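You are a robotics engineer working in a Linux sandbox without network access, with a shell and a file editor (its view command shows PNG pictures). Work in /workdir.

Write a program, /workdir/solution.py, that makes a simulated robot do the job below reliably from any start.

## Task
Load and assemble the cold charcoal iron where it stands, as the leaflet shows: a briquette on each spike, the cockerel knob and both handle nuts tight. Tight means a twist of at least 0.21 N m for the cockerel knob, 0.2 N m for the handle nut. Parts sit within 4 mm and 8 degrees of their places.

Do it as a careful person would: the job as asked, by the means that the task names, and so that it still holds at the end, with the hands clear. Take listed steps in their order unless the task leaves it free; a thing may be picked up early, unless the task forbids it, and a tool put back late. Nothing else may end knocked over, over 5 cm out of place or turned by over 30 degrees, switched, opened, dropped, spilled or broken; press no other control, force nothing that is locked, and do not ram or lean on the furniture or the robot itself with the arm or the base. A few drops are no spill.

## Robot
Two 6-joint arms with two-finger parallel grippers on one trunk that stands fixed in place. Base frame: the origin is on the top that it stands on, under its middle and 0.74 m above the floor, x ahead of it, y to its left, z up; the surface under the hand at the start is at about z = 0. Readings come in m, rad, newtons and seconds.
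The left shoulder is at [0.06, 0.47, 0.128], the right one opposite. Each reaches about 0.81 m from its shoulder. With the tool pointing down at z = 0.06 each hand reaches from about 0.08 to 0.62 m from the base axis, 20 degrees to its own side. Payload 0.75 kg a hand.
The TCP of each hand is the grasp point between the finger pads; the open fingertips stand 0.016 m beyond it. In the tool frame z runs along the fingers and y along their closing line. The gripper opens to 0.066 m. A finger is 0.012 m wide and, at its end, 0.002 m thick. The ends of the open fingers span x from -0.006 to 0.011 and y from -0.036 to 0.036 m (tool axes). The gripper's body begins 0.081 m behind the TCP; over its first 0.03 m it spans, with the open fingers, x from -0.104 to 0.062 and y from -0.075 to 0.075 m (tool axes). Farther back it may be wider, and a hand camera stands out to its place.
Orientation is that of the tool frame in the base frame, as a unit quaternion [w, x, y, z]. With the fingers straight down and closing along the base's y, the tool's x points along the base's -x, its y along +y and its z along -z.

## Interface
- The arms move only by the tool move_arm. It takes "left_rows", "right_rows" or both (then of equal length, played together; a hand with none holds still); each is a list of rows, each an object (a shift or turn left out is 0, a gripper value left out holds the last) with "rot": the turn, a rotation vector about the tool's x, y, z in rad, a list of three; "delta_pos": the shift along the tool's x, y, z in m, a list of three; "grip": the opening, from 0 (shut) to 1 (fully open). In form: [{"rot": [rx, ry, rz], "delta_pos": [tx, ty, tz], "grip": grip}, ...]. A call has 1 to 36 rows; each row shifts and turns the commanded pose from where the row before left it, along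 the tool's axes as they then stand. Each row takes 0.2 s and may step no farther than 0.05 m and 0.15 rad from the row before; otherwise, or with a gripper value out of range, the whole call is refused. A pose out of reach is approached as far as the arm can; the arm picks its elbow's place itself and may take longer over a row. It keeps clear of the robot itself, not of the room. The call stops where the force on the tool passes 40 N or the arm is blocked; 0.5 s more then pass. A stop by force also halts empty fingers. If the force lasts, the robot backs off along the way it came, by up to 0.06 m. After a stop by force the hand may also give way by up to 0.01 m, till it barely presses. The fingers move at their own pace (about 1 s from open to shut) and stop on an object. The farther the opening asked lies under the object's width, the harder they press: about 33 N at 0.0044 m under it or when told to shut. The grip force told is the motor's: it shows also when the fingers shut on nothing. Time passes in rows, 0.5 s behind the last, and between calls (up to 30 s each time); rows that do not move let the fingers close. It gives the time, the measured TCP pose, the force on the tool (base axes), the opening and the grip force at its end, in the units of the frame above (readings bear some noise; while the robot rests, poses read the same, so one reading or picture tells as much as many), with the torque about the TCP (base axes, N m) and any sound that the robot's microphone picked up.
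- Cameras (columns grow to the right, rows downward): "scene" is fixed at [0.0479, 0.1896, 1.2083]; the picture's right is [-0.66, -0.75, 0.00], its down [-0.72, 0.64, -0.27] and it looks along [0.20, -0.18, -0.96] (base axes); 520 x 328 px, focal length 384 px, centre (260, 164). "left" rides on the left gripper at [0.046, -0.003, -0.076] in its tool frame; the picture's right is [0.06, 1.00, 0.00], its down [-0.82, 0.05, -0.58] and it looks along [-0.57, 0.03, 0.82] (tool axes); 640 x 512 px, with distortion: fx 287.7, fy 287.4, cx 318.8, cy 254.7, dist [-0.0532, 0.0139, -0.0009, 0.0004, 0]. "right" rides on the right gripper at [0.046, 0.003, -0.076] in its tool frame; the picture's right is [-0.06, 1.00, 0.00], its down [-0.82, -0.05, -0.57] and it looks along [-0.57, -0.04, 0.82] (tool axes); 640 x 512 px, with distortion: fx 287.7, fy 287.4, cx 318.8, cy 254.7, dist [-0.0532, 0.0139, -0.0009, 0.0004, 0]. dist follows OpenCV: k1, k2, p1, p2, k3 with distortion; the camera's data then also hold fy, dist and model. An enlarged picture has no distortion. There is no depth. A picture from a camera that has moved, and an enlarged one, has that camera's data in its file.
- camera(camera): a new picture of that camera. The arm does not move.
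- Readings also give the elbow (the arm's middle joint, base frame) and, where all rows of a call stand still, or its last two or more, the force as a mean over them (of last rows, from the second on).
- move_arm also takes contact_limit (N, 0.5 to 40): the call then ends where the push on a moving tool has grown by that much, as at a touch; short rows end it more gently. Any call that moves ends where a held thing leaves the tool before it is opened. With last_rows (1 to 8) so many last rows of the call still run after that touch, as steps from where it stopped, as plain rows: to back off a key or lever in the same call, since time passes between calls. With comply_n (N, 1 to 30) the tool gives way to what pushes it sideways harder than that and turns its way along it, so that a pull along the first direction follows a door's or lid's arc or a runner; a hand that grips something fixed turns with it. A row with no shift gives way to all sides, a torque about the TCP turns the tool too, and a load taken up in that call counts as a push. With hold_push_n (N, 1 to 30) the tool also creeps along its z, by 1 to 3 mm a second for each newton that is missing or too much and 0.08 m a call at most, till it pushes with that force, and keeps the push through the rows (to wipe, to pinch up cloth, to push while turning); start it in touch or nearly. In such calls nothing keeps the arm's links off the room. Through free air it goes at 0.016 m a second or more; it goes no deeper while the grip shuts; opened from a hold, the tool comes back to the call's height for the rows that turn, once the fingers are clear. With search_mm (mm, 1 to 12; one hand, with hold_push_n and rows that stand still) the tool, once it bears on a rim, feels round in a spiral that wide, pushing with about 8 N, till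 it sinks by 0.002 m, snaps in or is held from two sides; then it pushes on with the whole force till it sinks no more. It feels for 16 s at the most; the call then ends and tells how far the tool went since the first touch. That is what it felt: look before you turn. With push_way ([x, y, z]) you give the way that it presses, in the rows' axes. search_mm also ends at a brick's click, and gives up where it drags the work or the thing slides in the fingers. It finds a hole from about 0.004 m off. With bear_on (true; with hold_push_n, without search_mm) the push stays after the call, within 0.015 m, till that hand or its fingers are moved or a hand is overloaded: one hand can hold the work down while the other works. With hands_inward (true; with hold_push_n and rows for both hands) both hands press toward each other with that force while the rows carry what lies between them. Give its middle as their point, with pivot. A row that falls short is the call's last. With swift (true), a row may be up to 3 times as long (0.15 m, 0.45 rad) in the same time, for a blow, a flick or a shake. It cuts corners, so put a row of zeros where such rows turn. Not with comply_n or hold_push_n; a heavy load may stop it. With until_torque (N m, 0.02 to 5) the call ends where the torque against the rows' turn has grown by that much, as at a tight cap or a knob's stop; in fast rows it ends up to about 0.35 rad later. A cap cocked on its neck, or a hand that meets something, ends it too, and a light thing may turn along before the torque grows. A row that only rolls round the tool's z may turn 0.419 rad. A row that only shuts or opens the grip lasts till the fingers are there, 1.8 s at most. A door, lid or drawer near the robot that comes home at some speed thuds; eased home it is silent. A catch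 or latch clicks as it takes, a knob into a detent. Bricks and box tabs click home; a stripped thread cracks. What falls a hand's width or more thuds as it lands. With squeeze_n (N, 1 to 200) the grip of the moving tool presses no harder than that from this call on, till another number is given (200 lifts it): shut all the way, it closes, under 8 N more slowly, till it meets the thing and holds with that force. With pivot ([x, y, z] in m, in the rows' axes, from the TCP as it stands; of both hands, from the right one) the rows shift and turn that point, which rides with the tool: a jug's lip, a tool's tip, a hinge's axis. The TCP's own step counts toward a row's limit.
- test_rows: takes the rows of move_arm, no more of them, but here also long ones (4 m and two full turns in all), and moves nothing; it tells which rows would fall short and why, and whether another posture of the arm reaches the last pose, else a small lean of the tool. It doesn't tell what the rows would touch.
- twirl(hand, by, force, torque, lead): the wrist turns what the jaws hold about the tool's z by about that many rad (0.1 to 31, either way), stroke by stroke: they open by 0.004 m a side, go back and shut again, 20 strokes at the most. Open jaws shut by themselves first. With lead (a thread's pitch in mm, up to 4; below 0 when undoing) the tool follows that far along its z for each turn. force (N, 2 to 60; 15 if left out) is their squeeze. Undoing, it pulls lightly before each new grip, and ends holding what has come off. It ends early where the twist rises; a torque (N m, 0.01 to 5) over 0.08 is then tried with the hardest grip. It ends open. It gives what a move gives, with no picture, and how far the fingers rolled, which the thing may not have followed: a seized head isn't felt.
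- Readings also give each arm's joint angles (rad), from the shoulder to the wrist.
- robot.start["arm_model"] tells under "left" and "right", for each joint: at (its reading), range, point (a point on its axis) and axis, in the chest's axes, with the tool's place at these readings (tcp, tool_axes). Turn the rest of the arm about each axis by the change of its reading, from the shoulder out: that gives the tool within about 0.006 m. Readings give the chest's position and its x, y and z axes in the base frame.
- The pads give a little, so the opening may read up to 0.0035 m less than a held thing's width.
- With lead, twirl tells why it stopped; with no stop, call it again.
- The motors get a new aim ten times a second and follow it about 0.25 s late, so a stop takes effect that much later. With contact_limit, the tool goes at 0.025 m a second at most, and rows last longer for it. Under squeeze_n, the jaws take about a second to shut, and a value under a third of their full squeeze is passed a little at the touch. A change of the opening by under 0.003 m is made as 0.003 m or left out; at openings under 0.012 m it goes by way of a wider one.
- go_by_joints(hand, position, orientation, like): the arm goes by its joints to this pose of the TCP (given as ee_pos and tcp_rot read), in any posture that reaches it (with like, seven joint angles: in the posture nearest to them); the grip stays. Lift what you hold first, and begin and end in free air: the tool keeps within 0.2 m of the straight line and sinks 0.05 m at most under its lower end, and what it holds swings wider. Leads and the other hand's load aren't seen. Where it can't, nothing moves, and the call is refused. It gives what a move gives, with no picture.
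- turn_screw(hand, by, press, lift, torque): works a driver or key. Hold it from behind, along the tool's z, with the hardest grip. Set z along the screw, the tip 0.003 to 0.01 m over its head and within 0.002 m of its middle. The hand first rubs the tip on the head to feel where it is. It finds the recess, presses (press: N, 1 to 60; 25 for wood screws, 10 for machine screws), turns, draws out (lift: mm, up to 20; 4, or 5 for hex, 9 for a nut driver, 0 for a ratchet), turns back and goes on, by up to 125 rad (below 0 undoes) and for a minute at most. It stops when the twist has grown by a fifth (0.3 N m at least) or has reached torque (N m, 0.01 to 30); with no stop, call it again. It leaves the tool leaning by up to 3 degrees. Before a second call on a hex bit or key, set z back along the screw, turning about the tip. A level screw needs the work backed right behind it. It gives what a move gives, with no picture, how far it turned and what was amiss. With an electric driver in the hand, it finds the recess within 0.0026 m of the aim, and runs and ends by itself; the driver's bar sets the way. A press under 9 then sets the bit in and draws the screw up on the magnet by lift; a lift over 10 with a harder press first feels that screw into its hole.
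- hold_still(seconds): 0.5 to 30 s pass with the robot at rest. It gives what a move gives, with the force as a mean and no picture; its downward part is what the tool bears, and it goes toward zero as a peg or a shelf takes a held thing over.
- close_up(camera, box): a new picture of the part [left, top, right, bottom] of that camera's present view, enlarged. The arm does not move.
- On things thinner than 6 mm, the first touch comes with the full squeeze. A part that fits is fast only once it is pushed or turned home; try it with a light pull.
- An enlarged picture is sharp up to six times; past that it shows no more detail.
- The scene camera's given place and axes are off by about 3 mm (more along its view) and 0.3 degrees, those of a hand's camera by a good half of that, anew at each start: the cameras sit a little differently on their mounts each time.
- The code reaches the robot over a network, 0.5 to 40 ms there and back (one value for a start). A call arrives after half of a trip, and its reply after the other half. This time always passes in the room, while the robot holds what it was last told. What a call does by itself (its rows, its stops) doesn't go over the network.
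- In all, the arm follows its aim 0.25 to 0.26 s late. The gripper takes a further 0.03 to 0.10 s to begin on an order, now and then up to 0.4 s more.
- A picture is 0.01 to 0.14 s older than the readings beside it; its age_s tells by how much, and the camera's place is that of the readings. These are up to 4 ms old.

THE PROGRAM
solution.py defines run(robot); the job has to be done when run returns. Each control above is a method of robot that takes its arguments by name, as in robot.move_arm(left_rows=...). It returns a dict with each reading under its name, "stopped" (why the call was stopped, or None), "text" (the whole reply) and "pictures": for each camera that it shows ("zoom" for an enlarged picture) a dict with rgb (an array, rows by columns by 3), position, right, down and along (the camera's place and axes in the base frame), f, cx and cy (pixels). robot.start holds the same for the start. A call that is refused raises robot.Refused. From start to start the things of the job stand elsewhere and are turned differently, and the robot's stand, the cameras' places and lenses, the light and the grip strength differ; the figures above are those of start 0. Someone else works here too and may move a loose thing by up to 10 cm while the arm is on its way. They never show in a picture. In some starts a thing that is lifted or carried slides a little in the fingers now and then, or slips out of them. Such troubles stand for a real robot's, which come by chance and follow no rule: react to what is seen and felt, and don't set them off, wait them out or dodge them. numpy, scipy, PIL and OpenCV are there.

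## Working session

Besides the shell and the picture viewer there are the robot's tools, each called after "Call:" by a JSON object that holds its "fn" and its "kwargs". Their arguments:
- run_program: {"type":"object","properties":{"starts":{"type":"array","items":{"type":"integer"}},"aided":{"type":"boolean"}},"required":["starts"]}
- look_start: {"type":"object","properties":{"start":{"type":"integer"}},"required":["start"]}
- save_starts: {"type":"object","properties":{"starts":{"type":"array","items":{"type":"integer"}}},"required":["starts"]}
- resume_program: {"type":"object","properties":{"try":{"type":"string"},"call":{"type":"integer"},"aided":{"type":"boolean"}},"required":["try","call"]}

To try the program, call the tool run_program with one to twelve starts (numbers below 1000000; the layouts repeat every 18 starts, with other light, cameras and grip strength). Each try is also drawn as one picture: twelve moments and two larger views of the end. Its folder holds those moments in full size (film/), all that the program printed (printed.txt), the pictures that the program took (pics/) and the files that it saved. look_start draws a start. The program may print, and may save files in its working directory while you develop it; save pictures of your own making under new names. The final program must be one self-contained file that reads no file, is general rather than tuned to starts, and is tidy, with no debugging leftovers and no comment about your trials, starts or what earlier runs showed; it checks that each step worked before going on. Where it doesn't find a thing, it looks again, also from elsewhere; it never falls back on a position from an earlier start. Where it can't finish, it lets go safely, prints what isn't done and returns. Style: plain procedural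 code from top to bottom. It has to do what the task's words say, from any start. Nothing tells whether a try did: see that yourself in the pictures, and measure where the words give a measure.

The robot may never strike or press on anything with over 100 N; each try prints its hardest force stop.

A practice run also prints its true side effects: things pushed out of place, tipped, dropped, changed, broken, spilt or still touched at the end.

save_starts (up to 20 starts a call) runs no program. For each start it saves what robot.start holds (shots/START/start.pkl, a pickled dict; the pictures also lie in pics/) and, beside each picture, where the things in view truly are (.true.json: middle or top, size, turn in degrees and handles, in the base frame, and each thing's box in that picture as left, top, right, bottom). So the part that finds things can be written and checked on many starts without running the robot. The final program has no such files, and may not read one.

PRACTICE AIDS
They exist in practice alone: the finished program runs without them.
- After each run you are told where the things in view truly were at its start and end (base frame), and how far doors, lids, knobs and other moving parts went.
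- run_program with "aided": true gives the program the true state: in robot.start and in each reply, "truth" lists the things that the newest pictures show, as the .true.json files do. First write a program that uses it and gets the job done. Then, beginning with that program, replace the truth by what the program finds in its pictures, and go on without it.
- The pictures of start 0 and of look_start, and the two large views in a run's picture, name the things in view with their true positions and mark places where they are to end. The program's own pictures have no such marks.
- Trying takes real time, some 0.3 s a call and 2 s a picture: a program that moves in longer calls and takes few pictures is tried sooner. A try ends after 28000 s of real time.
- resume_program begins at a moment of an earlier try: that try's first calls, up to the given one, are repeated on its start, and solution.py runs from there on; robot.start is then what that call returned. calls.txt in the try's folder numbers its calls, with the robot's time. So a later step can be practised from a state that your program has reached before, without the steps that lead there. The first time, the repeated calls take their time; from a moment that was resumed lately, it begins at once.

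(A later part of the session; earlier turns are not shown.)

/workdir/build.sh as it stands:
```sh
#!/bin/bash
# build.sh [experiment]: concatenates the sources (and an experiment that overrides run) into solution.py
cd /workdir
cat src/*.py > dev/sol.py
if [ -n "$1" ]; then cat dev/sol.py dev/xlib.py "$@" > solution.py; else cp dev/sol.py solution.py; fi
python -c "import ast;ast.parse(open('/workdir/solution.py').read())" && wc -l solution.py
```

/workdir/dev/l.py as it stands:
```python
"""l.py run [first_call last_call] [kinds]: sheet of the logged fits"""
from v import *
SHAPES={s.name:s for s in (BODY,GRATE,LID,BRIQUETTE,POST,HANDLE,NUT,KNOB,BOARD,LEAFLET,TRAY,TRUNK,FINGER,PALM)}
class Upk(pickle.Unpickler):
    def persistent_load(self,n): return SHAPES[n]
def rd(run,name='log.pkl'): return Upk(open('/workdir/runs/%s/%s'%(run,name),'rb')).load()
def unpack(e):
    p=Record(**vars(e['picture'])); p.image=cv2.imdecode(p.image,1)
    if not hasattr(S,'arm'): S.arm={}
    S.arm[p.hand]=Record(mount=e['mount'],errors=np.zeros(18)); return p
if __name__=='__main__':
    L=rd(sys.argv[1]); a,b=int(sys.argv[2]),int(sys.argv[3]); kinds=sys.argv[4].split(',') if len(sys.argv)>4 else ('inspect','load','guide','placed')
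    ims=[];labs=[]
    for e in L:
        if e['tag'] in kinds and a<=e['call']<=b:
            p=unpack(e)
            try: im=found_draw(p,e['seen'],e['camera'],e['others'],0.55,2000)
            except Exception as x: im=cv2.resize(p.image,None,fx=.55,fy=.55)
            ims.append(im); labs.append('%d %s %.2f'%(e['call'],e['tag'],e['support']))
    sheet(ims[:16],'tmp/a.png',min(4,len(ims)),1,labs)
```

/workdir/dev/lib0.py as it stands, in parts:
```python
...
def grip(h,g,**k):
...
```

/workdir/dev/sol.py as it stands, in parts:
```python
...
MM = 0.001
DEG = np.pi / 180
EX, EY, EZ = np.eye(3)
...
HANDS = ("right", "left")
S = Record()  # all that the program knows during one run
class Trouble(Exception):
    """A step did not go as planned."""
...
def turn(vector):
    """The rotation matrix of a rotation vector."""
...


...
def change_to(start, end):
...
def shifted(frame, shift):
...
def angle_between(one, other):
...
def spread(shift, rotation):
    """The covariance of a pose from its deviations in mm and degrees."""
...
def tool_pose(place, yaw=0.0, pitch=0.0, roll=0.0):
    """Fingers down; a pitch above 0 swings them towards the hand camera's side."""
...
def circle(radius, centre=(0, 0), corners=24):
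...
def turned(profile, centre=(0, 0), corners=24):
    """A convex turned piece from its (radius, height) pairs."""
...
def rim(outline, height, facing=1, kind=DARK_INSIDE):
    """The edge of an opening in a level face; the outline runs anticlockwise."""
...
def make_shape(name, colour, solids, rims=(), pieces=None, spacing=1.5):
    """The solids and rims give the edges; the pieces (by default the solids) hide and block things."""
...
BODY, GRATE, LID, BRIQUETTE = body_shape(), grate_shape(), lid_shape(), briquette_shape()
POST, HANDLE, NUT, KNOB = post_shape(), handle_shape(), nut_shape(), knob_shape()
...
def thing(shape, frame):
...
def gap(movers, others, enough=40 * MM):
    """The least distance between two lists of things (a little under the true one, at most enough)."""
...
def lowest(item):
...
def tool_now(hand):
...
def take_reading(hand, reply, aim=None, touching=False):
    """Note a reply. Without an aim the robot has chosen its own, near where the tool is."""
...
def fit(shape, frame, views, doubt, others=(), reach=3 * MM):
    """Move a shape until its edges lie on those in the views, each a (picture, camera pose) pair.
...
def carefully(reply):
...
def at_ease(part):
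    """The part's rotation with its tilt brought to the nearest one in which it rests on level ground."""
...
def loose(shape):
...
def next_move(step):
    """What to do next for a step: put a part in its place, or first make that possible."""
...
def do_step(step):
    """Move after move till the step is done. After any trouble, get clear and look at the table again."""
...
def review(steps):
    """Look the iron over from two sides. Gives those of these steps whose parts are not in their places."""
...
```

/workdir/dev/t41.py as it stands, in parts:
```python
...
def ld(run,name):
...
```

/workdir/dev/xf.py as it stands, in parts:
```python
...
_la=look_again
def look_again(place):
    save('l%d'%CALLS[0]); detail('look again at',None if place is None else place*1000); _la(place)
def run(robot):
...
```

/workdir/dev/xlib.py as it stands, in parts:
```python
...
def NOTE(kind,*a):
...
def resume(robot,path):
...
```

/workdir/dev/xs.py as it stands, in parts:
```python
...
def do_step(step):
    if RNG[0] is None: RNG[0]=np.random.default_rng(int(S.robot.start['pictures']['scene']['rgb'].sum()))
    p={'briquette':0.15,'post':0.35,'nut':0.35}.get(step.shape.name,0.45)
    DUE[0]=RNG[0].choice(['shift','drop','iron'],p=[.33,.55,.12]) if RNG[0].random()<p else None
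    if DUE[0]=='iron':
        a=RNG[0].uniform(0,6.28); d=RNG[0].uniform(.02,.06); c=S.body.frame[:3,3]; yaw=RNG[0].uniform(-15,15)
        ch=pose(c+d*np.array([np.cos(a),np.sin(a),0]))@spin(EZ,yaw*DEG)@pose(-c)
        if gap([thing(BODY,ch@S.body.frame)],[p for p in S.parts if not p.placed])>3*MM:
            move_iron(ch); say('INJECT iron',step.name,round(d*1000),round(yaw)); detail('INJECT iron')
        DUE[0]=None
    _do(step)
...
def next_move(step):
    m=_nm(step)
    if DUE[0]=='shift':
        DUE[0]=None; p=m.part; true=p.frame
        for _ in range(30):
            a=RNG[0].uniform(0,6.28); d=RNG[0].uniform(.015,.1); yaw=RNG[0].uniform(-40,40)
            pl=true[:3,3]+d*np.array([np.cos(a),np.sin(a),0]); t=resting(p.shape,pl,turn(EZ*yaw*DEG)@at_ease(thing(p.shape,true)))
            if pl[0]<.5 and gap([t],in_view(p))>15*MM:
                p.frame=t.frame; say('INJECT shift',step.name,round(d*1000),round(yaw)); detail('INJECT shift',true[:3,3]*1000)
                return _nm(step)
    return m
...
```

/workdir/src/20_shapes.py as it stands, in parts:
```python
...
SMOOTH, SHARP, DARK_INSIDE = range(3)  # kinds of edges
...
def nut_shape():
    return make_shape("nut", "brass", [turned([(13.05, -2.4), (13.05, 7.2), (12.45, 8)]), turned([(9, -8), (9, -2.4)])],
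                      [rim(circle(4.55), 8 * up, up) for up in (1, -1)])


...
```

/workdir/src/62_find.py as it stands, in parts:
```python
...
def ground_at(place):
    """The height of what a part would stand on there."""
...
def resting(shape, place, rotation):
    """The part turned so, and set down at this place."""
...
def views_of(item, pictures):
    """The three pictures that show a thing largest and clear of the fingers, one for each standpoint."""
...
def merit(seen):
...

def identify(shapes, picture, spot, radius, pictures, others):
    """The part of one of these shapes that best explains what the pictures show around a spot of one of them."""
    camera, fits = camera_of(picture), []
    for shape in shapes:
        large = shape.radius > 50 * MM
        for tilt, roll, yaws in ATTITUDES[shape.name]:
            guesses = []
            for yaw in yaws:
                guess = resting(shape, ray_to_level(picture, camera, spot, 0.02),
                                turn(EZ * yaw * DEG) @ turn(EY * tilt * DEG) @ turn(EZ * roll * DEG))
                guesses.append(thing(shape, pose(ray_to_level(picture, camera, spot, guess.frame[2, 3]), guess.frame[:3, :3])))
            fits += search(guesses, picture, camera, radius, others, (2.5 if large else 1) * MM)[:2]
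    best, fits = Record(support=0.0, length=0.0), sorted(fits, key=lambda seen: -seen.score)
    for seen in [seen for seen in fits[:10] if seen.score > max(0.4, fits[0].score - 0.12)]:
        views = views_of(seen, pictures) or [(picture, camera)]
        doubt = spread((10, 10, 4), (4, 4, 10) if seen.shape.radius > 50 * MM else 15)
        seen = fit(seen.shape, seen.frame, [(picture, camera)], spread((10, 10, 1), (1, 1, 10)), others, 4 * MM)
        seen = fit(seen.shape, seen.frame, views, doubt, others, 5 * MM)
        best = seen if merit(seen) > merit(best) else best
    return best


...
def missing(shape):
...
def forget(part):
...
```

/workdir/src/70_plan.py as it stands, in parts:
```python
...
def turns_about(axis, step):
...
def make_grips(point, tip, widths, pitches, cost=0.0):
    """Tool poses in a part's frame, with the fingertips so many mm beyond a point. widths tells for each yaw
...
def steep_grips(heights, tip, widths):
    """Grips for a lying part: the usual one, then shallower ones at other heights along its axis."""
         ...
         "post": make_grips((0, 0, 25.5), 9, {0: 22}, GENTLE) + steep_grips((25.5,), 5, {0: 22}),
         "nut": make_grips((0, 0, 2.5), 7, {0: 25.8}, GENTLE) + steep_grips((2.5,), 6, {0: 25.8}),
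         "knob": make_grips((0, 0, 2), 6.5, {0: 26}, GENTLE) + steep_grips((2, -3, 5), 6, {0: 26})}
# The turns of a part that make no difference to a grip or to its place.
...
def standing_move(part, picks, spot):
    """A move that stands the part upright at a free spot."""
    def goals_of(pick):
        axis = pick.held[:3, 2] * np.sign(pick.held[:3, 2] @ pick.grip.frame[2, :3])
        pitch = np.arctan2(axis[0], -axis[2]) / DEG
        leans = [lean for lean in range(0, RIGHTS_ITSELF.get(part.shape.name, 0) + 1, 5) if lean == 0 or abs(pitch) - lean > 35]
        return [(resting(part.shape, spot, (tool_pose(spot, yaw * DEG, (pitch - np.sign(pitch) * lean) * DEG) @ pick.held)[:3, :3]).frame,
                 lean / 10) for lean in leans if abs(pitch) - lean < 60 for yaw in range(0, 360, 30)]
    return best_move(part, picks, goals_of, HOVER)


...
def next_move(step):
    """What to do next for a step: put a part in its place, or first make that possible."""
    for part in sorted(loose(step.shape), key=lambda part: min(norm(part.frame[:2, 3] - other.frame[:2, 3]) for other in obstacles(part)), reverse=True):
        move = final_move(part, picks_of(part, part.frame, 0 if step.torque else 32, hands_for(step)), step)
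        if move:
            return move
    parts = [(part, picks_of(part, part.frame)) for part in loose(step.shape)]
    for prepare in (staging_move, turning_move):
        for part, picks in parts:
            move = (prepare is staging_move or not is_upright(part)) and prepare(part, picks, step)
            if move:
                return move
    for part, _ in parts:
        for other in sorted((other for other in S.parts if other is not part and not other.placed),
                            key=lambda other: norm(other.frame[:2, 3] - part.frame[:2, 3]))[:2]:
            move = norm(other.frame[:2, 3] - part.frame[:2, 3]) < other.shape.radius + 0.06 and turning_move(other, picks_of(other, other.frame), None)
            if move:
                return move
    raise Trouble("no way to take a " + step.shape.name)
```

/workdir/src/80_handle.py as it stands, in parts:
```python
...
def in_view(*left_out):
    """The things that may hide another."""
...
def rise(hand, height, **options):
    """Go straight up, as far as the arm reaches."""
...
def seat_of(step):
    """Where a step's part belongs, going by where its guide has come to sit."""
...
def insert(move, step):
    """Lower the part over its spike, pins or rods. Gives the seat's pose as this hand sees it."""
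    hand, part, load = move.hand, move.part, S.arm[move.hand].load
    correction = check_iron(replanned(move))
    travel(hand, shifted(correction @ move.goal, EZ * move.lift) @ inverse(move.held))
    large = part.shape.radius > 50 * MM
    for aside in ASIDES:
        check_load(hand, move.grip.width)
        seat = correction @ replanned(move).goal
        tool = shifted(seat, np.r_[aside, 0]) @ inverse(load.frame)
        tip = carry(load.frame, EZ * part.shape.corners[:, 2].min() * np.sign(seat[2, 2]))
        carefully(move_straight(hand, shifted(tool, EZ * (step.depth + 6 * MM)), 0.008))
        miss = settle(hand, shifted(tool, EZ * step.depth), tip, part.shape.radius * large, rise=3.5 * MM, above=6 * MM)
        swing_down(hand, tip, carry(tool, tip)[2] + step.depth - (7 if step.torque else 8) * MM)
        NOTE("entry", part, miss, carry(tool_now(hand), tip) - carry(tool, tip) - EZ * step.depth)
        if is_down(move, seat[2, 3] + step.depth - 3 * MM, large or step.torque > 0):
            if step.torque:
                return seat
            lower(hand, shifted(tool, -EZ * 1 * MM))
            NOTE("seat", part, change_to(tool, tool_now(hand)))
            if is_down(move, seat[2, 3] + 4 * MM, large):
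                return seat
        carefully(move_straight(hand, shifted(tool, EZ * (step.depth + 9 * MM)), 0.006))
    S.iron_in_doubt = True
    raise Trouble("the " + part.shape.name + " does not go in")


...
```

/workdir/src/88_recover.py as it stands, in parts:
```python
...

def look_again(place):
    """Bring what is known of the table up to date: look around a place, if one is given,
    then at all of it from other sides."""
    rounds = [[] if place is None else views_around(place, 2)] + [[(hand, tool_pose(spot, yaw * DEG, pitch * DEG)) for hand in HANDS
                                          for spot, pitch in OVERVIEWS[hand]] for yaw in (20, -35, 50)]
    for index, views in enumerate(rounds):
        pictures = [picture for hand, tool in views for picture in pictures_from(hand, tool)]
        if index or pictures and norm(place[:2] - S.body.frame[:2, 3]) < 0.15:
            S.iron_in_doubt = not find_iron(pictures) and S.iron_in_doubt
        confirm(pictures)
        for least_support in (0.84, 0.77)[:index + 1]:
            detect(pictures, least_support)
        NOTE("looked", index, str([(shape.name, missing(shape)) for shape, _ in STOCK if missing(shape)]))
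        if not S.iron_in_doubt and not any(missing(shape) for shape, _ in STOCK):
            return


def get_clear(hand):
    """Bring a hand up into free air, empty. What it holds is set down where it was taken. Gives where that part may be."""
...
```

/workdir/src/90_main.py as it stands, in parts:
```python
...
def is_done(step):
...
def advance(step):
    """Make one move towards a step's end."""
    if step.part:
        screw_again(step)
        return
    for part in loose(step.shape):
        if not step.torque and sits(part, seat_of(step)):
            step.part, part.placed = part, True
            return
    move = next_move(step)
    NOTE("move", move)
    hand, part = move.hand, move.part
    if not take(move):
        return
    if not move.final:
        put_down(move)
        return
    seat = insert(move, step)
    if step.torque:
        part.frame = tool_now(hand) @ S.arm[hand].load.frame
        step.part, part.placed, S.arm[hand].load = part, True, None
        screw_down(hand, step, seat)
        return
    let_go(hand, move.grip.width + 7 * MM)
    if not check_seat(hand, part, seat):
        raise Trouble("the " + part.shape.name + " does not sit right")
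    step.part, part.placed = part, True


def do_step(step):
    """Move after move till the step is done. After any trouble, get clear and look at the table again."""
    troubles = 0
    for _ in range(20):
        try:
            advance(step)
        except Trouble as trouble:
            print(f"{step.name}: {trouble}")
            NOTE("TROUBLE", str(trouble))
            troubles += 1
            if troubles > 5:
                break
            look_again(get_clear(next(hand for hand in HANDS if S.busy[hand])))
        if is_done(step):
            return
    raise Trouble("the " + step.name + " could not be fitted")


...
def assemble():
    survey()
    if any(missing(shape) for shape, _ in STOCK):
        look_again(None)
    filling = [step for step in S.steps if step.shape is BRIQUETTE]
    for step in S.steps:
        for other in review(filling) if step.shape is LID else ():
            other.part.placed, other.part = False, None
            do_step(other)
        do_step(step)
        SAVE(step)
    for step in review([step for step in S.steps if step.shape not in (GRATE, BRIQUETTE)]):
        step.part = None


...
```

```bash
cd /workdir && export OMP_NUM_THREADS=1 OPENBLAS_NUM_THREADS=1 && mkdir -p bak7 && cp src/*.py bak7/ && python - <<'EOF'
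import re
def sub(f,a,b):
    s=open(f).read(); assert s.count(a)==1,(f,a,s.count(a)); open(f,'w').write(s.replace(a,b))
# footing
sub('src/62_find.py','''def identify(shapes''','''def credit(seen):
    """The merit of a loose part's fit, less if the part would hover or be sunk into the ground."""
    return merit(seen) / (1 + ((lowest(seen) - ground_at(seen.frame[:3, 3])) / (5 * MM)) ** 2)


def identify(shapes''')
sub('src/62_find.py','''    best, fits = Record(support=0.0, length=0.0), sorted(fits, key=lambda seen: -seen.score)
''','''    best, most, fits = Record(support=0.0), 0.0, sorted(fits, key=lambda seen: -seen.score)
''')
sub('src/62_find.py','''        best = seen if merit(seen) > merit(best) else best
''','''        best, most = (seen, credit(seen)) if credit(seen) > most else (best, most)
''')
# nut flip
sub('src/70_plan.py','''steep_grips((2.5,), 6, {0: 25.8}),''','''steep_grips((2.5,), 6, {0: 25.8})
         + make_grips((0, 0, -3), 6, {0: 25.8}, (135, -135)),''')
sub('src/70_plan.py','''    """A move that stands the part upright at a free spot."""''','''    """A move that stands the part upright at a free spot. A nut that is upside down is first set on its rim."""''')
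sub('src/70_plan.py','''        return [(resting(part.shape, spot, (tool_pose(spot, yaw''','''        leans = [90] if part.shape is NUT and abs(pitch) > 120 else leans
        return [(resting(part.shape, spot, (tool_pose(spot, yaw''')
sub('src/70_plan.py','''    raise Trouble("no way to take a "''','''    for part, _ in parts:
        forget(part)
    raise Trouble("no way to take a "''')
# retry of large parts
sub('src/80_handle.py','''(step.depth + 9 * MM)), 0.006))
''','''(step.depth + 9 * MM)), 0.006))
        if large:
            carefully(rise(hand, 25 * MM))  # so that the loaded shoulder comes down afresh, its friction taken up
''')
# seat check
sub('src/88_recover.py','''def look_again(place):
    """Bring what is known of the table up to date: look around a place, if one is given,
    then at all of it from other sides."""
''','''def find_in_seat(step, pictures):
    """Add a step's missing part if it has fallen into its seat, or most of the way."""
    guesses = [thing(step.shape, shifted(seat_of(step) @ other, EZ * height * MM)) for height in (0, 6, 12, 18)
               for other in turns_about(EZ, 20 if step.shape in (KNOB, BRIQUETTE) else 360)]
    seen = max((fit(step.shape, guess.frame, views_of(guess, pictures), spread((2, 2, 4), (3, 3, 10)), in_view(), 4 * MM)
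                for guess in guesses), key=merit)
    NOTE("in seat", step.name, change_to(seat_of(step), seen.frame), "%.2f" % seen.support, seen.length)
    if seen.support > 0.84 and seen.length > 4 * step.shape.radius:
        S.parts.append(Record(shape=step.shape, frame=seen.frame, support=seen.support, placed=False))


def look_again(step, place=None):
    """Bring what is known of the table up to date: look around a place, if one is given,
    then at all of it from other sides."""
''')
sub('src/88_recover.py','''        NOTE("looked"''','''        if missing(step.shape) and not step.part:
            find_in_seat(step, pictures)
        NOTE("looked"''')
sub('src/90_main.py','''    troubles = 0
    for _ in range(20):
        try:
            advance(step)
        except Trouble as trouble:
            print(f"{step.name}: {trouble}")
            NOTE("TROUBLE", str(trouble))
            troubles += 1
            if troubles > 5:
                break
            look_again(get_clear(next(hand for hand in HANDS if S.busy[hand])))
        if is_done(step):
            return
''','''    troubles, upset = 0, False
    for _ in range(24):
        try:
            if upset:
                look_again(step, get_clear(next(hand for hand in HANDS if S.busy[hand])))
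            upset = False
            advance(step)
        except Trouble as trouble:
            print(f"{step.name}: {trouble}")
            NOTE("TROUBLE", str(trouble))
            troubles, upset = troubles + 1, True
        if is_done(step) and not upset:
            return
        if troubles > 7:
            break
''')
sub('src/90_main.py','look_again(None)','look_again(S.steps[0])')
sub('dev/xf.py','''def look_again(place):''','''def look_again(step,place=None):''')
sub('dev/xf.py','_la(place)','_la(step,place)')
EOF
python dev/t41.py | grep " id"; cat dev/te4.py; cat dev/x11.py
```

```text
  id nut [ 474.42 -362.49   15.82] [-176.18   -3.17 -177.66] 0.95 399 559.8
  id nut [ 386.4  -319.99   16.49] [ 178.89   -1.59 -179.81] 0.87 369 559.8
from te import *
def truth(k):
    T={}
    for f in glob.glob('shots/%d/pics/*.true.json'%(k%18)):
        d=json.load(open(f))
        for t in (d if isinstance(d,list) else d.get('things',d)):
            if 'centre' in t: T[(t['name'],tuple(t['centre']))]=t
    return list(T)
for run in sys.argv[1:]:
    wide,P=pics(run); t0=time.time(); old=S.parts; S.parts=[]; S.fixtures=S.fixtures[:2]
    S.board=find_fixture(BOARD,(10,35,0),wide); l=find_fixture(LEAFLET,(10,215,-8),wide); t=find_fixture(TRAY,(-500,55,-8),wide)
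    for ls in (.84,.77): detect(P,ls)
    T=truth(int(run.split('start')[1])); out=[]
    for p in S.parts:
        c=carry(p.frame,p.shape.middle); d=min([norm(np.array(x[1])[:2]-c[:2]) for x in T if p.shape.name in x[0]],default=9)
        o=min([norm(q.frame[:3,3]-p.frame[:3,3]) for q in old if q.shape is p.shape],default=9)
        if d>.008 or o>.003: out.append('%s truth %.0f old %.0f'%(p.shape.name,d*1000,o*1000))
    print(run,'%.2f %.2f %.2f'%(S.board.support,l.support,t.support),'missing',[(s.name,missing(s)) for s,_ in STOCK if missing(s)],out,'%.0fs'%(time.time()-t0),flush=True)
H='right'
def yaw():
    r=S.robot.close_up(camera=H,box=[200,200,440,392]); ns=[t for t in r.get('truth',[]) if 'nut' in t['name']]
    ns=sorted(ns,key=lambda t:t['centre'][1])
    return ns[0]['yaw'] if ns else np.nan
def tq(r): return -read_pose(r,H)[:3,2]@r[H+'_wrist_torque']
def centre(first,dx=0.0):
    set_grip(H,STROKE_OPENING); y0=yaw(); roll_to(H,first); y1=yaw()
    check_on_stud(H,PART[0]); p=PART[0]; place=np.r_[p.frame[:2,3],SEAT[0][2,3]+0.5*MM]
    settle(H,around(H,p,place)@pose(EX*dx),PAD,tolerance=0.5*MM,rise=1.5*MM,tries=4)
    say('centre: yaw',y0,y1,'nut in tool',(inverse(tool_now(H))@p.frame)[:3,3]*1000)
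def series(step,n,rest,every=1):
    arm=S.arm[H]; set_grip(H,0,squeeze_n=200); a0=arm.joints[5]; p0=tool_now(H)[:3,3]; A=[]; y=yaw(); say('gripped',y,arm.width*1000)
    for k in range(n):
        r=roll_to(H,a0+SIDE[H]*(0.008+step*(k+1)),touching=True,relaxed=k==0,rest=rest); T=tool_now(H)
        A.append([abs(arm.joints[5]-a0)/DEG,tq(r)*100,arm.width*1e4-230,(T[:3,3]-p0)@T[:3,0]*1e4,y-yaw() if k%every==every-1 else np.nan])
        if r['stopped'] or norm(T[:3,3]-p0)>3.5*MM: break
    for nm,row in zip(('ang','tq','w','dx','nut'),np.array(A).T): print('   %-3s'%nm,' '.join('%3.0f'%v for v in row))
PART=[0]; SEAT=[0]
def start(robot):
    resume(robot,'/workdir/runs/028_start14/ck_13.pkl'); CALLS[0]=0
    for h in HANDS: take_reading(h,robot.start)
    step=S.steps[13]; PART[0]=step.part; SEAT[0]=seat_of(step)
    return S.arm[H].joints[5]
def run(robot):
    first=start(robot)
    try:
        for step,n,rest,every in ((0.022,24,2,2),(0.022,24,2,2),(0.06,9,0,1),(0.06,9,0,1)):
            centre(first); series(step,n,rest,every)
        centre(first)
    except Trouble as e: say('Trouble',e)
    finally: dump()
```

```bash
cd /workdir && export OMP_NUM_THREADS=1 OPENBLAS_NUM_THREADS=1 && python - <<'EOF'
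def sub(f,a,b):
    s=open(f).read(); assert s.count(a)==1,(f,a,s.count(a)); open(f,'w').write(s.replace(a,b))
sub('src/90_main.py','''        step.part, part.placed, S.arm[hand].load = part, True, None
''','''        step.part, step.twist, part.placed, S.arm[hand].load = part, 0.0, True, None
''')
EOF
cat > dev/t43.py <<'EOF'
from t41 import *
def plan(step):
    out=[]
    for n in range(6):
        try: m=next_move(step)
        except Trouble as e: out.append('FAIL'); break
        if m.final: out.append('F:%s%d'%(m.hand[0],m.grip.pitch)); break
        m.part.frame=resting(m.part.shape,m.goal[:3,3],at_ease(thing(m.part.shape,m.goal))).frame
        out.append('*%s%d'%(m.hand[0],m.grip.pitch)+('@%d,%d t%d'%(*m.goal[:2,3]*1000,round(angle_between(m.goal[:3,2],EZ)/DEG))))
    return ' '.join(out)
if __name__=='__main__':
  rng=np.random.default_rng(0)
  for run,ck in (('032_start1','ck_l794.pkl'),('032_start9','ck_l942.pkl')):
    for k in range(7):
        ld(run,ck); p=loose(NUT)[0]; pl=p.frame[:3,3] if k==0 else np.r_[rng.uniform(.2,.5),rng.uniform(-.45,.25),0]
        p.frame=resting(NUT,pl,turn(EX*np.pi)).frame
        if gap([p],in_view(p))<-1*MM: continue
        t=time.time(); print(run,(p.frame[:3,3]*1000).round(),plan(S.steps[13]),'%.0fs'%(time.time()-t),flush=True)
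EOF
python dev/t43.py & (python dev/te4.py $(cd runs; ls -d 028_start* 030_start*) > tmp/te4.txt 2>&1) ; wait; cat tmp/te4.txt | cut -c1-150
```

```text
032_start1 [ 475. -362.   16.] *r135@439,-400 t90 *r47@399,-360 t10 F:r0 2s
032_start1 [ 391. -261.   16.] *r135@439,-299 t90 *r47@399,-339 t10 F:r0 2s
032_start1 [ 212. -438.    8.] *r135@319,-400 t90 *r47@359,-360 t10 F:r0 1s
032_start1 [444. 189.  16.] *l135@319,220 t90 *l-52@180,-99 t15 F:r0 4s
032_start1 [363. 205.  16.] *l135@299,280 t90 *l125@180,-99 t90 *r47@339,-319 t10 F:r0 4s
032_start1 [ 445. -448.    8.] *r135@379,-400 t90 *r47@339,-360 t10 F:r0 2s
032_start9 [ 386. -320.   16.] *r135@419,-360 t90 *r47@379,-400 t10 F:r0 2s
032_start9 [ 457. -426.   16.] *r135@399,-400 t90 *r47@359,-360 t10 F:r0 2s
032_start9 [ 419. -327.   16.] *r135@419,-319 t90 *r47@379,-360 t10 F:r0 2s
032_start9 [459. -71.  16.] *r135@439,-299 t90 *r47@399,-339 t10 F:r0 3s
032_start9 [ 208. -363.   16.] *r-135@319,-360 t90 *r42@359,-319 t5 F:r0 2s
032_start9 [401.   3.  16.] *r135@459,-339 t90 *r47@419,-380 t10 F:r0 3s
028_start0 0.93 0.59 0.77 missing [] [] 26s
028_start1 0.93 0.67 0.77 missing [] [] 11s
028_start10 0.91 0.65 0.73 missing [] ['handle truth 8 old 0', 'briquette truth 8 old 0', 'briquette truth 8 old 0', 'briquette truth 8 old 0'] 12s
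028_start14 0.94 0.73 0.78 missing [] [] 17s
028_start4 0.91 0.73 0.79 missing [] [] 15s
028_start8 0.95 0.65 0.74 missing [] [] 14s
030_start20 0.94 0.65 0.74 missing [] ['lid truth 10 old 1', 'post truth 9 old 0', 'knob truth 10 old 0', 'grate truth 10 old 0'] 19s
030_start21 0.87 0.65 0.68 missing [] [] 17s
030_start23 0.92 0.67 0.71 missing [] ['nut truth 312 old 0'] 13s
030_start24 0.95 0.69 0.76 missing [] [] 14s
030_start25 0.93 0.62 0.78 missing [] ['briquette truth 7 old 134'] 13s
030_start27 0.96 0.72 0.74 missing [] [] 15s
030_start29 0.93 0.70 0.77 missing [] [] 14s
030_start30 0.88 0.65 0.75 missing [] [] 18s
030_start31 0.93 0.65 0.73 missing [] [] 13s
030_start33 0.93 0.72 0.73 missing [] [] 17s
030_start34 0.91 0.71 0.77 missing [] ['handle truth 10 old 0', 'post truth 8 old 0', 'post truth 8 old 0', 'knob truth 9 old 0', 'nut truth 9 old 0',
030_start35 0.93 0.69 0.70 missing [] ['handle truth 11 old 0', 'nut truth 11 old 0', 'knob truth 10 old 1', 'nut truth 12 old 0', 'post truth 10 old 
```

```bash
cd /workdir && cat > dev/x12.py <<'EOF'
CK='/workdir/runs/032_start1/ck_l784.pkl'
def begin(robot):
    resume(robot._r,CK); S.robot=robot
    for h in HANDS: take_reading(h,robot.start)
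    KEEP[0]=S.steps
KEEP=[0]
def make_steps(): return KEEP[0]
def assemble():
    todo=[s for s in S.steps if not is_done(s)]
    look_again(todo[0],tool_now(next(h for h in HANDS if S.busy[h]))[:3,3])
    for s in todo: do_step(s)
    for step in review([step for step in S.steps if step.shape not in (GRATE, BRIQUETTE)]): step.part=None
EOF
./build.sh dev/x12.py dev/xf.py; sed -n 783,786p runs/032_start1/calls.txt | cut -c1-120
```

```text
2078 solution.py
783 1227.9 s move_arm
784 1229.2 s move_arm
785 1231.4 s move_arm
786 1231.4 s close_up
```

Call:
{"fn": "resume_program", "kwargs": {"try": "032_start1", "call": 784}}

```text
start 1: the program ran to its end; ended at 1550 s after 173 calls; force stops 0; side effects: none; picture: runs/033_start1/film.png
truly, at the start (base frame, m): fire grate middle [0.24, 0.187, 0.033], turned -107.0 degrees; charcoal briquette middle [0.25, -0.225, 0.029], turned -90.0 degrees; charcoal briquette middle [0.146, -0.295, 0.021], turned 136.0 degrees; charcoal briquette middle [0.22, -0.331, 0.029], turned -7.0 degrees; charcoal briquette middle [0.31, -0.225, 0.029], turned -90.0 degrees; charcoal briquette middle [0.314, -0.394, 0.029], turned 105.0 degrees; charcoal briquette middle [0.263, -0.39, 0.029], turned -35.0 degrees; iron lid middle [0.432, 0.211, 0.056], turned -90.0 degrees; handle post middle [0.495, -0.11, 0.036], turned -65.0 degrees; handle post middle [0.449, -0.247, 0.036], turned -105.0 degrees; wooden handle middle [0.372, -0.341, 0.018], turned 92.0 degrees; cockerel knob middle [0.488, -0.008, 0.018], turned -114.0 degrees; handle nut middle [0.467, -0.159, 0.016], turned -93.0 degrees; handle nut middle [0.475, -0.389, 0.016], turned 77.0 degrees; charcoal iron body middle [0.325, -0.058,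 0.049], turned -90.0 degrees; beige work board middle [0.36, -0.05, 0.011], turned -90.0 degrees
truly, at the end (base frame, m): fire grate middle [0.324, -0.043, 0.045], turned -91.0 degrees; charcoal briquette middle [0.349, -0.029, 0.05], turned -151.0 degrees; charcoal briquette middle [0.302, -0.03, 0.05], turned -151.0 degrees; iron lid middle [0.324, -0.06, 0.122], turned -91.0 degrees; handle post middle [0.323, -0.1, 0.104], turned -52.0 degrees; handle post middle [0.324, 0.016, 0.104], turned -63.0 degrees; wooden handle middle [0.324, -0.042, 0.142], turned 89.0 degrees; cockerel knob middle [0.323, -0.148, 0.099], turned 34.0 degrees; handle nut middle [0.324, 0.017, 0.16], turned -118.0 degrees; handle nut middle [0.323, -0.099, 0.16], turned -127.0 degrees; teal t-shirt middle [0.389, 0.459, 0.036], its own corners (two of the hem, then the upper outer ends) [[0.385, 0.538, 0.005], [0.393, 0.466, 0.005], [0.291, 0.41, 0.005], [0.466, 0.514, 0.005]], the middle of its top edge [0.366, 0.375, 0.009], 21% lying open; washing tray middle [0.38, 0.462, 0.03], turned -90.0 degrees; leaflet middle [0.443, 0.832, 0.453], turned -90.0 degrees
The iron is loaded and assembled.
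cockerel knob: tightened with 0.33 N m
rear nut: tightened with 0.31 N m
front nut: tightened with 0.33 N m
```

```bash
cd /workdir && export OMP_NUM_THREADS=1 OPENBLAS_NUM_THREADS=1 && grep -v turns runs/033_start1/detail.txt | cut -c1-150 | head -36; python dev/l.py 033_start1 790 850
```

```text
[784] checkpoint l784
[784] look again at [ 479.1 -390.6  201.1]
[794] looked 0 []
[794] MOVE nut right pitch -135 cost 16.5 [ 475. -362.   16.] tilt 178 -> [ 440. -400.] tilt 90
[797] inspect nut [ 0.4  1.  -4.4  0.7 -1.6  0.3] sup 0.94 len 157
[805] grip nut [ 0.5 -1.  -0.3] [-0.1 -0.4  0.7 -0.  -0.4  0.4] 25.0
[807] load nut [ 1.3  0.4 -4.8 -0.1 -0.7  1.7] sup 0.84 len 155
[810] load nut [ 0.3 -0.  -0.8 -0.2  1.8 -2. ] sup 0.87 len 155
[812] down nut [-1.2 -1.9 -0.8  0.1 -0.1  0. ]
[814] MOVE nut right pitch 47 cost 6.4 [ 439. -402.   21.] tilt 90 -> [ 400. -360.] tilt 10
[817] inspect nut [ 0.3  2.3 -0.1 -0.3  0.4 -0.5] sup 0.96 len 155
[820] grip nut [-0.1 -0.1  0.4] [-1.4  0.3 -1.2  0.  -0.  -0. ] 25.0
[822] load nut [ 0.6  0.3 -0.1 -0.1  0.4  0.6] sup 0.95 len 152
[824] load nut [-0.8 -0.   3.1  0.1  6.7 -0.5] sup 0.94 len 151
[826] down nut [-0.9 -0.  -1.4  0.1  0.   0.1]
[828] MOVE nut right pitch 0 cost 1.7 [ 399. -360.   16.] tilt 0 FINAL
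[830] inspect nut [ 1.8 -0.3  0.3  0.   0.  -0.6] sup 0.98 len 189
[837] grip nut [-0.3  0.7  1.1] [-0.7 -0.1 -1.1 -0.  -0.2  0.1] 24.2
[839] load nut [ 0.   0.4  0.2 -0.1 -0.5  1.7] sup 0.94 len 121
[841] guide lid [ 0.3 -1.3 -0.2 -0.1 -0.  -0.1] sup 1.00 len 328
[843] load nut [-0.   0.   0.1 -0.2 -0.1  1.3] sup 0.97 len 120
[850] entry nut [ 0.5  0.1 -0.9] [-0.3 -1.  -5.9]
[851] load nut [ 0.  -0.   0.  -0.   0.2  0.9] sup 0.97 len 121
[856] inspect nut [ 0.4  0.7 -3.6  0.2 -0.3 -2.6] sup 0.97 len 171
[867] inspect nut [ 0.1  0.2 -1.1 -0.  -0.1 -1.9] sup 0.97 len 171
[880] inspect nut [-0.2 -0.2 -1.5  0.  -0.1  1.6] sup 0.95 len 170
[892] inspect nut [ 0.3 -0.  -1.5  0.1 -0.1 -2.4] sup 0.98 len 170
[903] inspect nut [-0.5 -0.2 -1.  -0.  -0.  -2.5] sup 0.97 len 170
[912] inspect nut [-0.   0.1 -1.4  0.1 -0.   1.6] sup 0.97 len 170
[919] STOPPED move_arm stopped in row 4 (right hand): the torque grew by the amount asked; the commanded pose is now the measured one
[922] inspect nut [-0.1 -0.  -0.8  0.  -0.1 -1.9] sup 0.98 len 174
[943] tighten [0.0, 0.15, 0.15, 0.22, 0.23, 0.26, 0.25, 0.22, 0.24, 0.2, 0.23, 0.18, 0.23, 0.11, 0.14, 0.14, 0.18, 0.22, 0.2, 0.34, 0.31] [-2.5 -0.2  
[945] inspect nut [ 0.  -0.2 -0.2 -0.1 -0.1  0.2] sup 0.99 len 166
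[956] iron [-0.5 -0.4 -0.2 -0.   0.  -0.1] 0.90 721.6
[956] review lid [ 0.  -0.8  0. ] 0.94 582.8
[956] review cockerel knob [ 0.2  0.3 -0.3] 0.95 504.1
```

View /workdir/tmp/a.png

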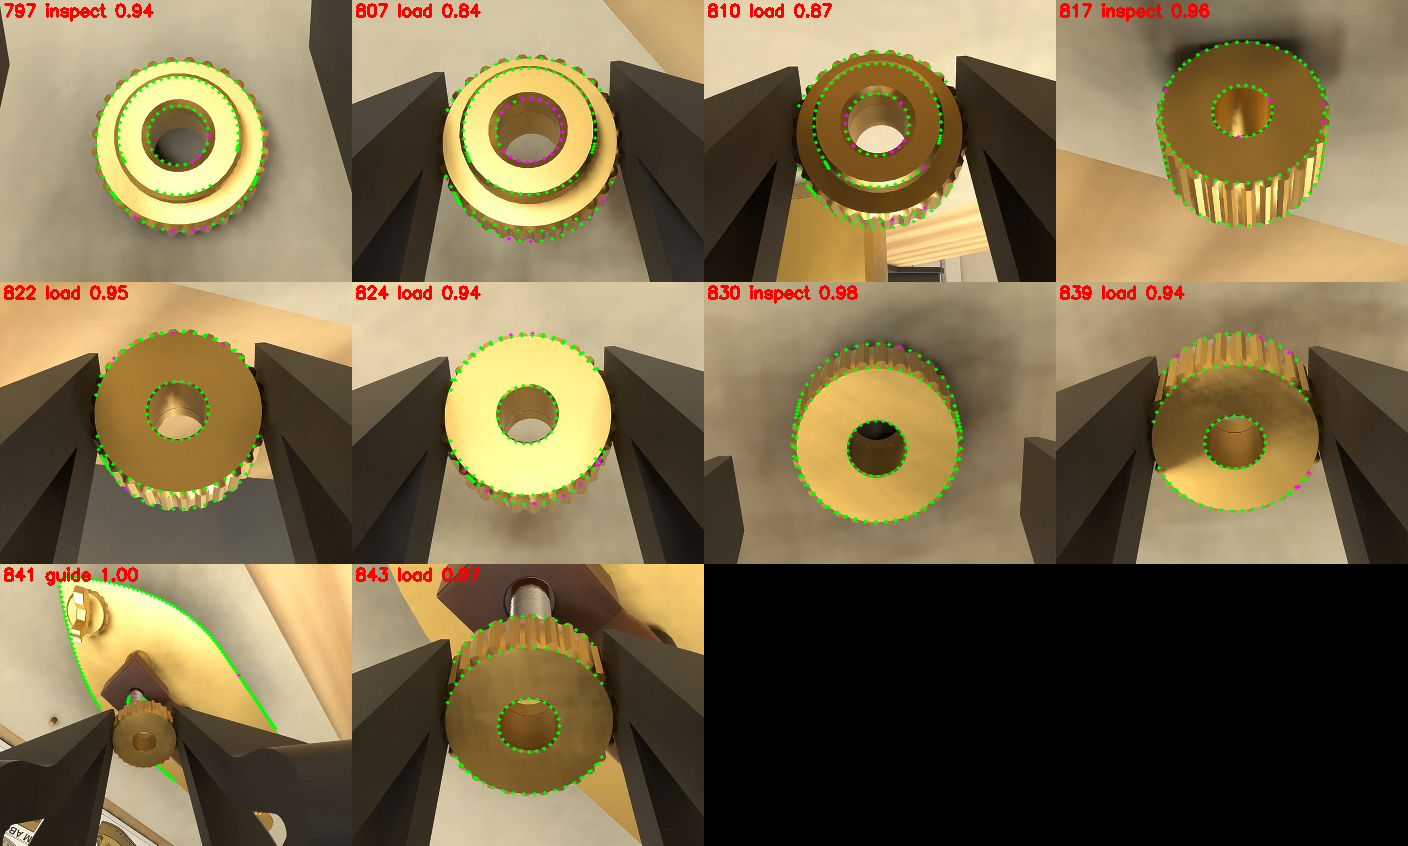

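```bash
cd /workdir && export OMP_NUM_THREADS=1 OPENBLAS_NUM_THREADS=1 && cat > dev/t44.py <<'EOF'
from l import *
L=[e for e in rd('033_start1') if e['tag'] in('inspect','load') and e['call']<845]
def nut(hole,edge,boss):
    return make_shape("nut", "brass", [turned([(edge,-2.4),(13.05, -2.4+(13.05-edge)*1.3), (13.05, 7.2), (12.45, 8)]), turned([(boss, -8), (boss, -2.4)])],[rim(circle(4.55), 8),rim(circle(hole),-8,-1)])
for args in ((4.55,13.04,9),(5.3,13.04,9),(5.3,12.45,9),(5.5,12.45,9),(5.4,12.45,9.2),(5.2,12.45,8.8)):
    sh=nut(*args); out=''
    for e in L:
        p=unpack(e); pr=e['prior']
        s=fit(sh,pr,[(p,e['camera'])],spread((4,4,2),6) if e['tag']=='inspect' else spread((2.5,.7,2.5),(1,4,3)),e['others'],4*MM)
        out+=' | %.2f %4.1f'%(s.support,s.frame[2,3]*1000)
    print(args,out)
EOF
python dev/t44.py
```

```text
(4.55, 13.04, 9)  | 0.97 11.1 | 0.89  8.7 | 0.94  7.7 | 0.93 20.9 | 0.96 10.4 | 0.93 13.4 | 0.98 16.6 | 0.96 10.6 | 0.99 10.7
(5.3, 13.04, 9)  | 0.99 11.5 | 0.96  8.6 | 0.96  8.1 | 0.93 20.9 | 0.96 10.4 | 0.93 13.4 | 0.98 16.6 | 0.96 10.6 | 0.99 10.7
(5.3, 12.45, 9)  | 0.95 16.1 | 0.98  7.4 | 0.97  7.0 | 0.95 21.8 | 0.96 10.2 | 0.95 13.5 | 0.99 16.7 | 0.96  9.9 | 0.99 10.3
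(5.5, 12.45, 9)  | 0.94 15.7 | 0.98  7.6 | 0.96  7.2 | 0.95 21.8 | 0.96 10.2 | 0.95 13.5 | 0.99 16.7 | 0.96  9.9 | 0.99 10.3
(5.4, 12.45, 9.2)  | 0.95 15.6 | 0.97  7.7 | 0.96  7.2 | 0.97 21.8 | 0.96 10.2 | 0.95 13.5 | 0.99 16.7 | 0.96  9.9 | 0.99 10.3
(5.2, 12.45, 8.8)  | 0.96 16.6 | 0.98  7.0 | 0.97  6.7 | 0.97 21.8 | 0.96 10.2 | 0.95 13.5 | 0.99 16.7 | 0.96  9.9 | 0.99 10.3
```

```bash
cd /workdir && export OMP_NUM_THREADS=1 OPENBLAS_NUM_THREADS=1 && cat > dev/t44.py <<'EOF'
from l import *
L=[e for r in (49,40,46,44,50,36) for e in rd('031_start%d'%r) if e['tag'] in('inspect','load') and e['seen'].shape is NUT]
def nut(hole,edge,boss):
    return make_shape("nut", "brass", [turned([(edge,-2.4),(13.05, -2.4+(13.05-edge)*1.3), (13.05, 7.2), (12.45, 8)]), turned([(boss, -8), (boss, -2.4)])],[rim(circle(4.55), 8),rim(circle(hole),-8,-1)])
R=[]
for args in ((4.55,13.04,9),(5.3,12.45,9)):
    sh=nut(*args); out=[]
    for e in L:
        p=unpack(e); pr=e['seen'].frame
        s=fit(sh,pr,[(p,e['camera'])],spread((4,4,4),6) if e['tag']=='inspect' else spread((2.5,.7,2.5),(1,4,3)),e['others'],2*MM)
        out.append([e['tag']=='load',pr[2,3]<.03,s.support,*(s.frame[:3,3]-pr[:3,3])*1000,s.frame[2,3]*1000,angle_between(s.frame[:3,2],EZ)/DEG])
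    A=np.array(out); R.append(A)
    for nm,m in (('load',A[:,0]==1),('ground',(A[:,0]==0)&(A[:,1]==1)),('stud',(A[:,0]==0)&(A[:,1]==0))):
        print(args,nm,m.sum(),'sup %.3f'%A[m,2].mean(),'d',A[m,3:6].mean(0),A[m,3:6].std(0),'tilt %.1f'%A[m,7].mean(), 'z%%8 %.2f'%((A[m,6]+4)%8-4).mean() if nm=='ground' else '')
EOF
python dev/t44.py
```

```text
(4.55, 13.04, 9) load 62 sup 0.976 d [ 0.03  0.   -0.06] [0.11 0.03 0.16] tilt 169.4 
(4.55, 13.04, 9) ground 20 sup 0.966 d [-0.04  0.03  0.11] [0.09 0.11 0.13] tilt 10.0 z%8 0.23
(4.55, 13.04, 9) stud 97 sup 0.978 d [-0.    0.04 -0.01] [0.1  0.07 0.14] tilt 0.6 
(5.3, 12.45, 9) load 62 sup 0.974 d [ 0.33  0.   -0.45] [0.21 0.04 0.26] tilt 169.2 
(5.3, 12.45, 9) ground 20 sup 0.964 d [-0.13 -0.02  0.33] [0.19 0.2  0.25] tilt 10.1 z%8 0.46
(5.3, 12.45, 9) stud 97 sup 0.974 d [-0.   -0.06  0.27] [0.25 0.1  0.15] tilt 0.9 
```

```bash
cd /workdir && export OMP_NUM_THREADS=1 OPENBLAS_NUM_THREADS=1 && python - <<'EOF'
def sub(f,a,b):
    s=open(f).read(); assert s.count(a)==1,(f,a,s.count(a)); open(f,'w').write(s.replace(a,b))
sub('src/20_shapes.py','''[rim(circle(4.55), 8 * up, up) for up in (1, -1)])''','''[rim(circle(4.55), 8), rim(circle(5.3), -8, -1), rim(circle(12.3), -2.4, -1, SHARP)])''')
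EOF
cat > dev/t44.py <<'EOF'
from l import *
L=[e for e in rd('033_start1') if e['tag'] in('inspect','load') and e['call']<845]
out=''
for e in L:
    p=unpack(e); pr=e['prior']
    s=fit(NUT,pr,[(p,e['camera'])],spread((4,4,2),6) if e['tag']=='inspect' else spread((2.5,.7,2.5),(1,4,3)),e['others'],4*MM)
    out+=' | %.2f %4.1f'%(s.support,s.frame[2,3]*1000)
print(out)
EOF
python dev/t44.py; python dev/t41.py
```

```text
 | 0.94 17.6 | 0.95  7.0 | 0.91  6.8 | 0.93 20.8 | 0.95 10.4 | 0.93 13.4 | 0.99 16.6 | 0.96 10.6 | 1.00 10.9
032_start1 1.0 [ 473.74 -363.05   11.09] [ 2.16 12.41 -7.66] 0.86 332 merit 52.1
032_start1 1.0 [ 474.04 -362.96   12.13] [ 0.19 -0.06  0.2 ] 0.94 377 merit 90.8
032_start1 -1.0 [ 474.25 -362.8    16.16] [  7.33   1.1  179.87] 0.96 557 merit 145.3
032_start1 -1.0 [ 474.38 -362.68   15.98] [  0.03   0.36 179.98] 0.96 556 merit 142.7
  id nut [ 474.3  -362.77   16.12] [-174.33   -0.88 -179.86] 0.96 556 559.8
032_start9 1.0 [ 386.39 -319.88   11.43] [-4.78 -0.98  0.24] 0.86 380 merit 61.7
032_start9 1.0 [ 386.07 -319.94   12.44] [-0.03  0.11 -0.78] 0.87 380 merit 63.9
032_start9 -1.0 [ 386.31 -319.99   16.57] [  -1.66    0.14 -179.6 ] 0.89 532 merit 102.3
032_start9 -1.0 [ 386.28 -320.04   16.7 ] [  -0.01    0.22 -179.97] 0.88 529 merit 97.1
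  id nut [ 386.31 -319.99   16.66] [178.6   -0.17 179.65] 0.88 529 559.8
```

```bash
cd /workdir && python - <<'EOF'
def sub(f,a,b):
    s=open(f).read(); assert s.count(a)==1,(f,a,s.count(a)); open(f,'w').write(s.replace(a,b))
sub('dev/xs.py',"gap([t],in_view(p))>15*MM","gap([t],in_view(p))>-.1*MM and pl[0]>.15")
sub('dev/xs.py',"p=[.33,.55,.12]","p=[.45,.45,.1]")
EOF
./build.sh dev/xs.py dev/xf.py
```

```text
2100 solution.py
```

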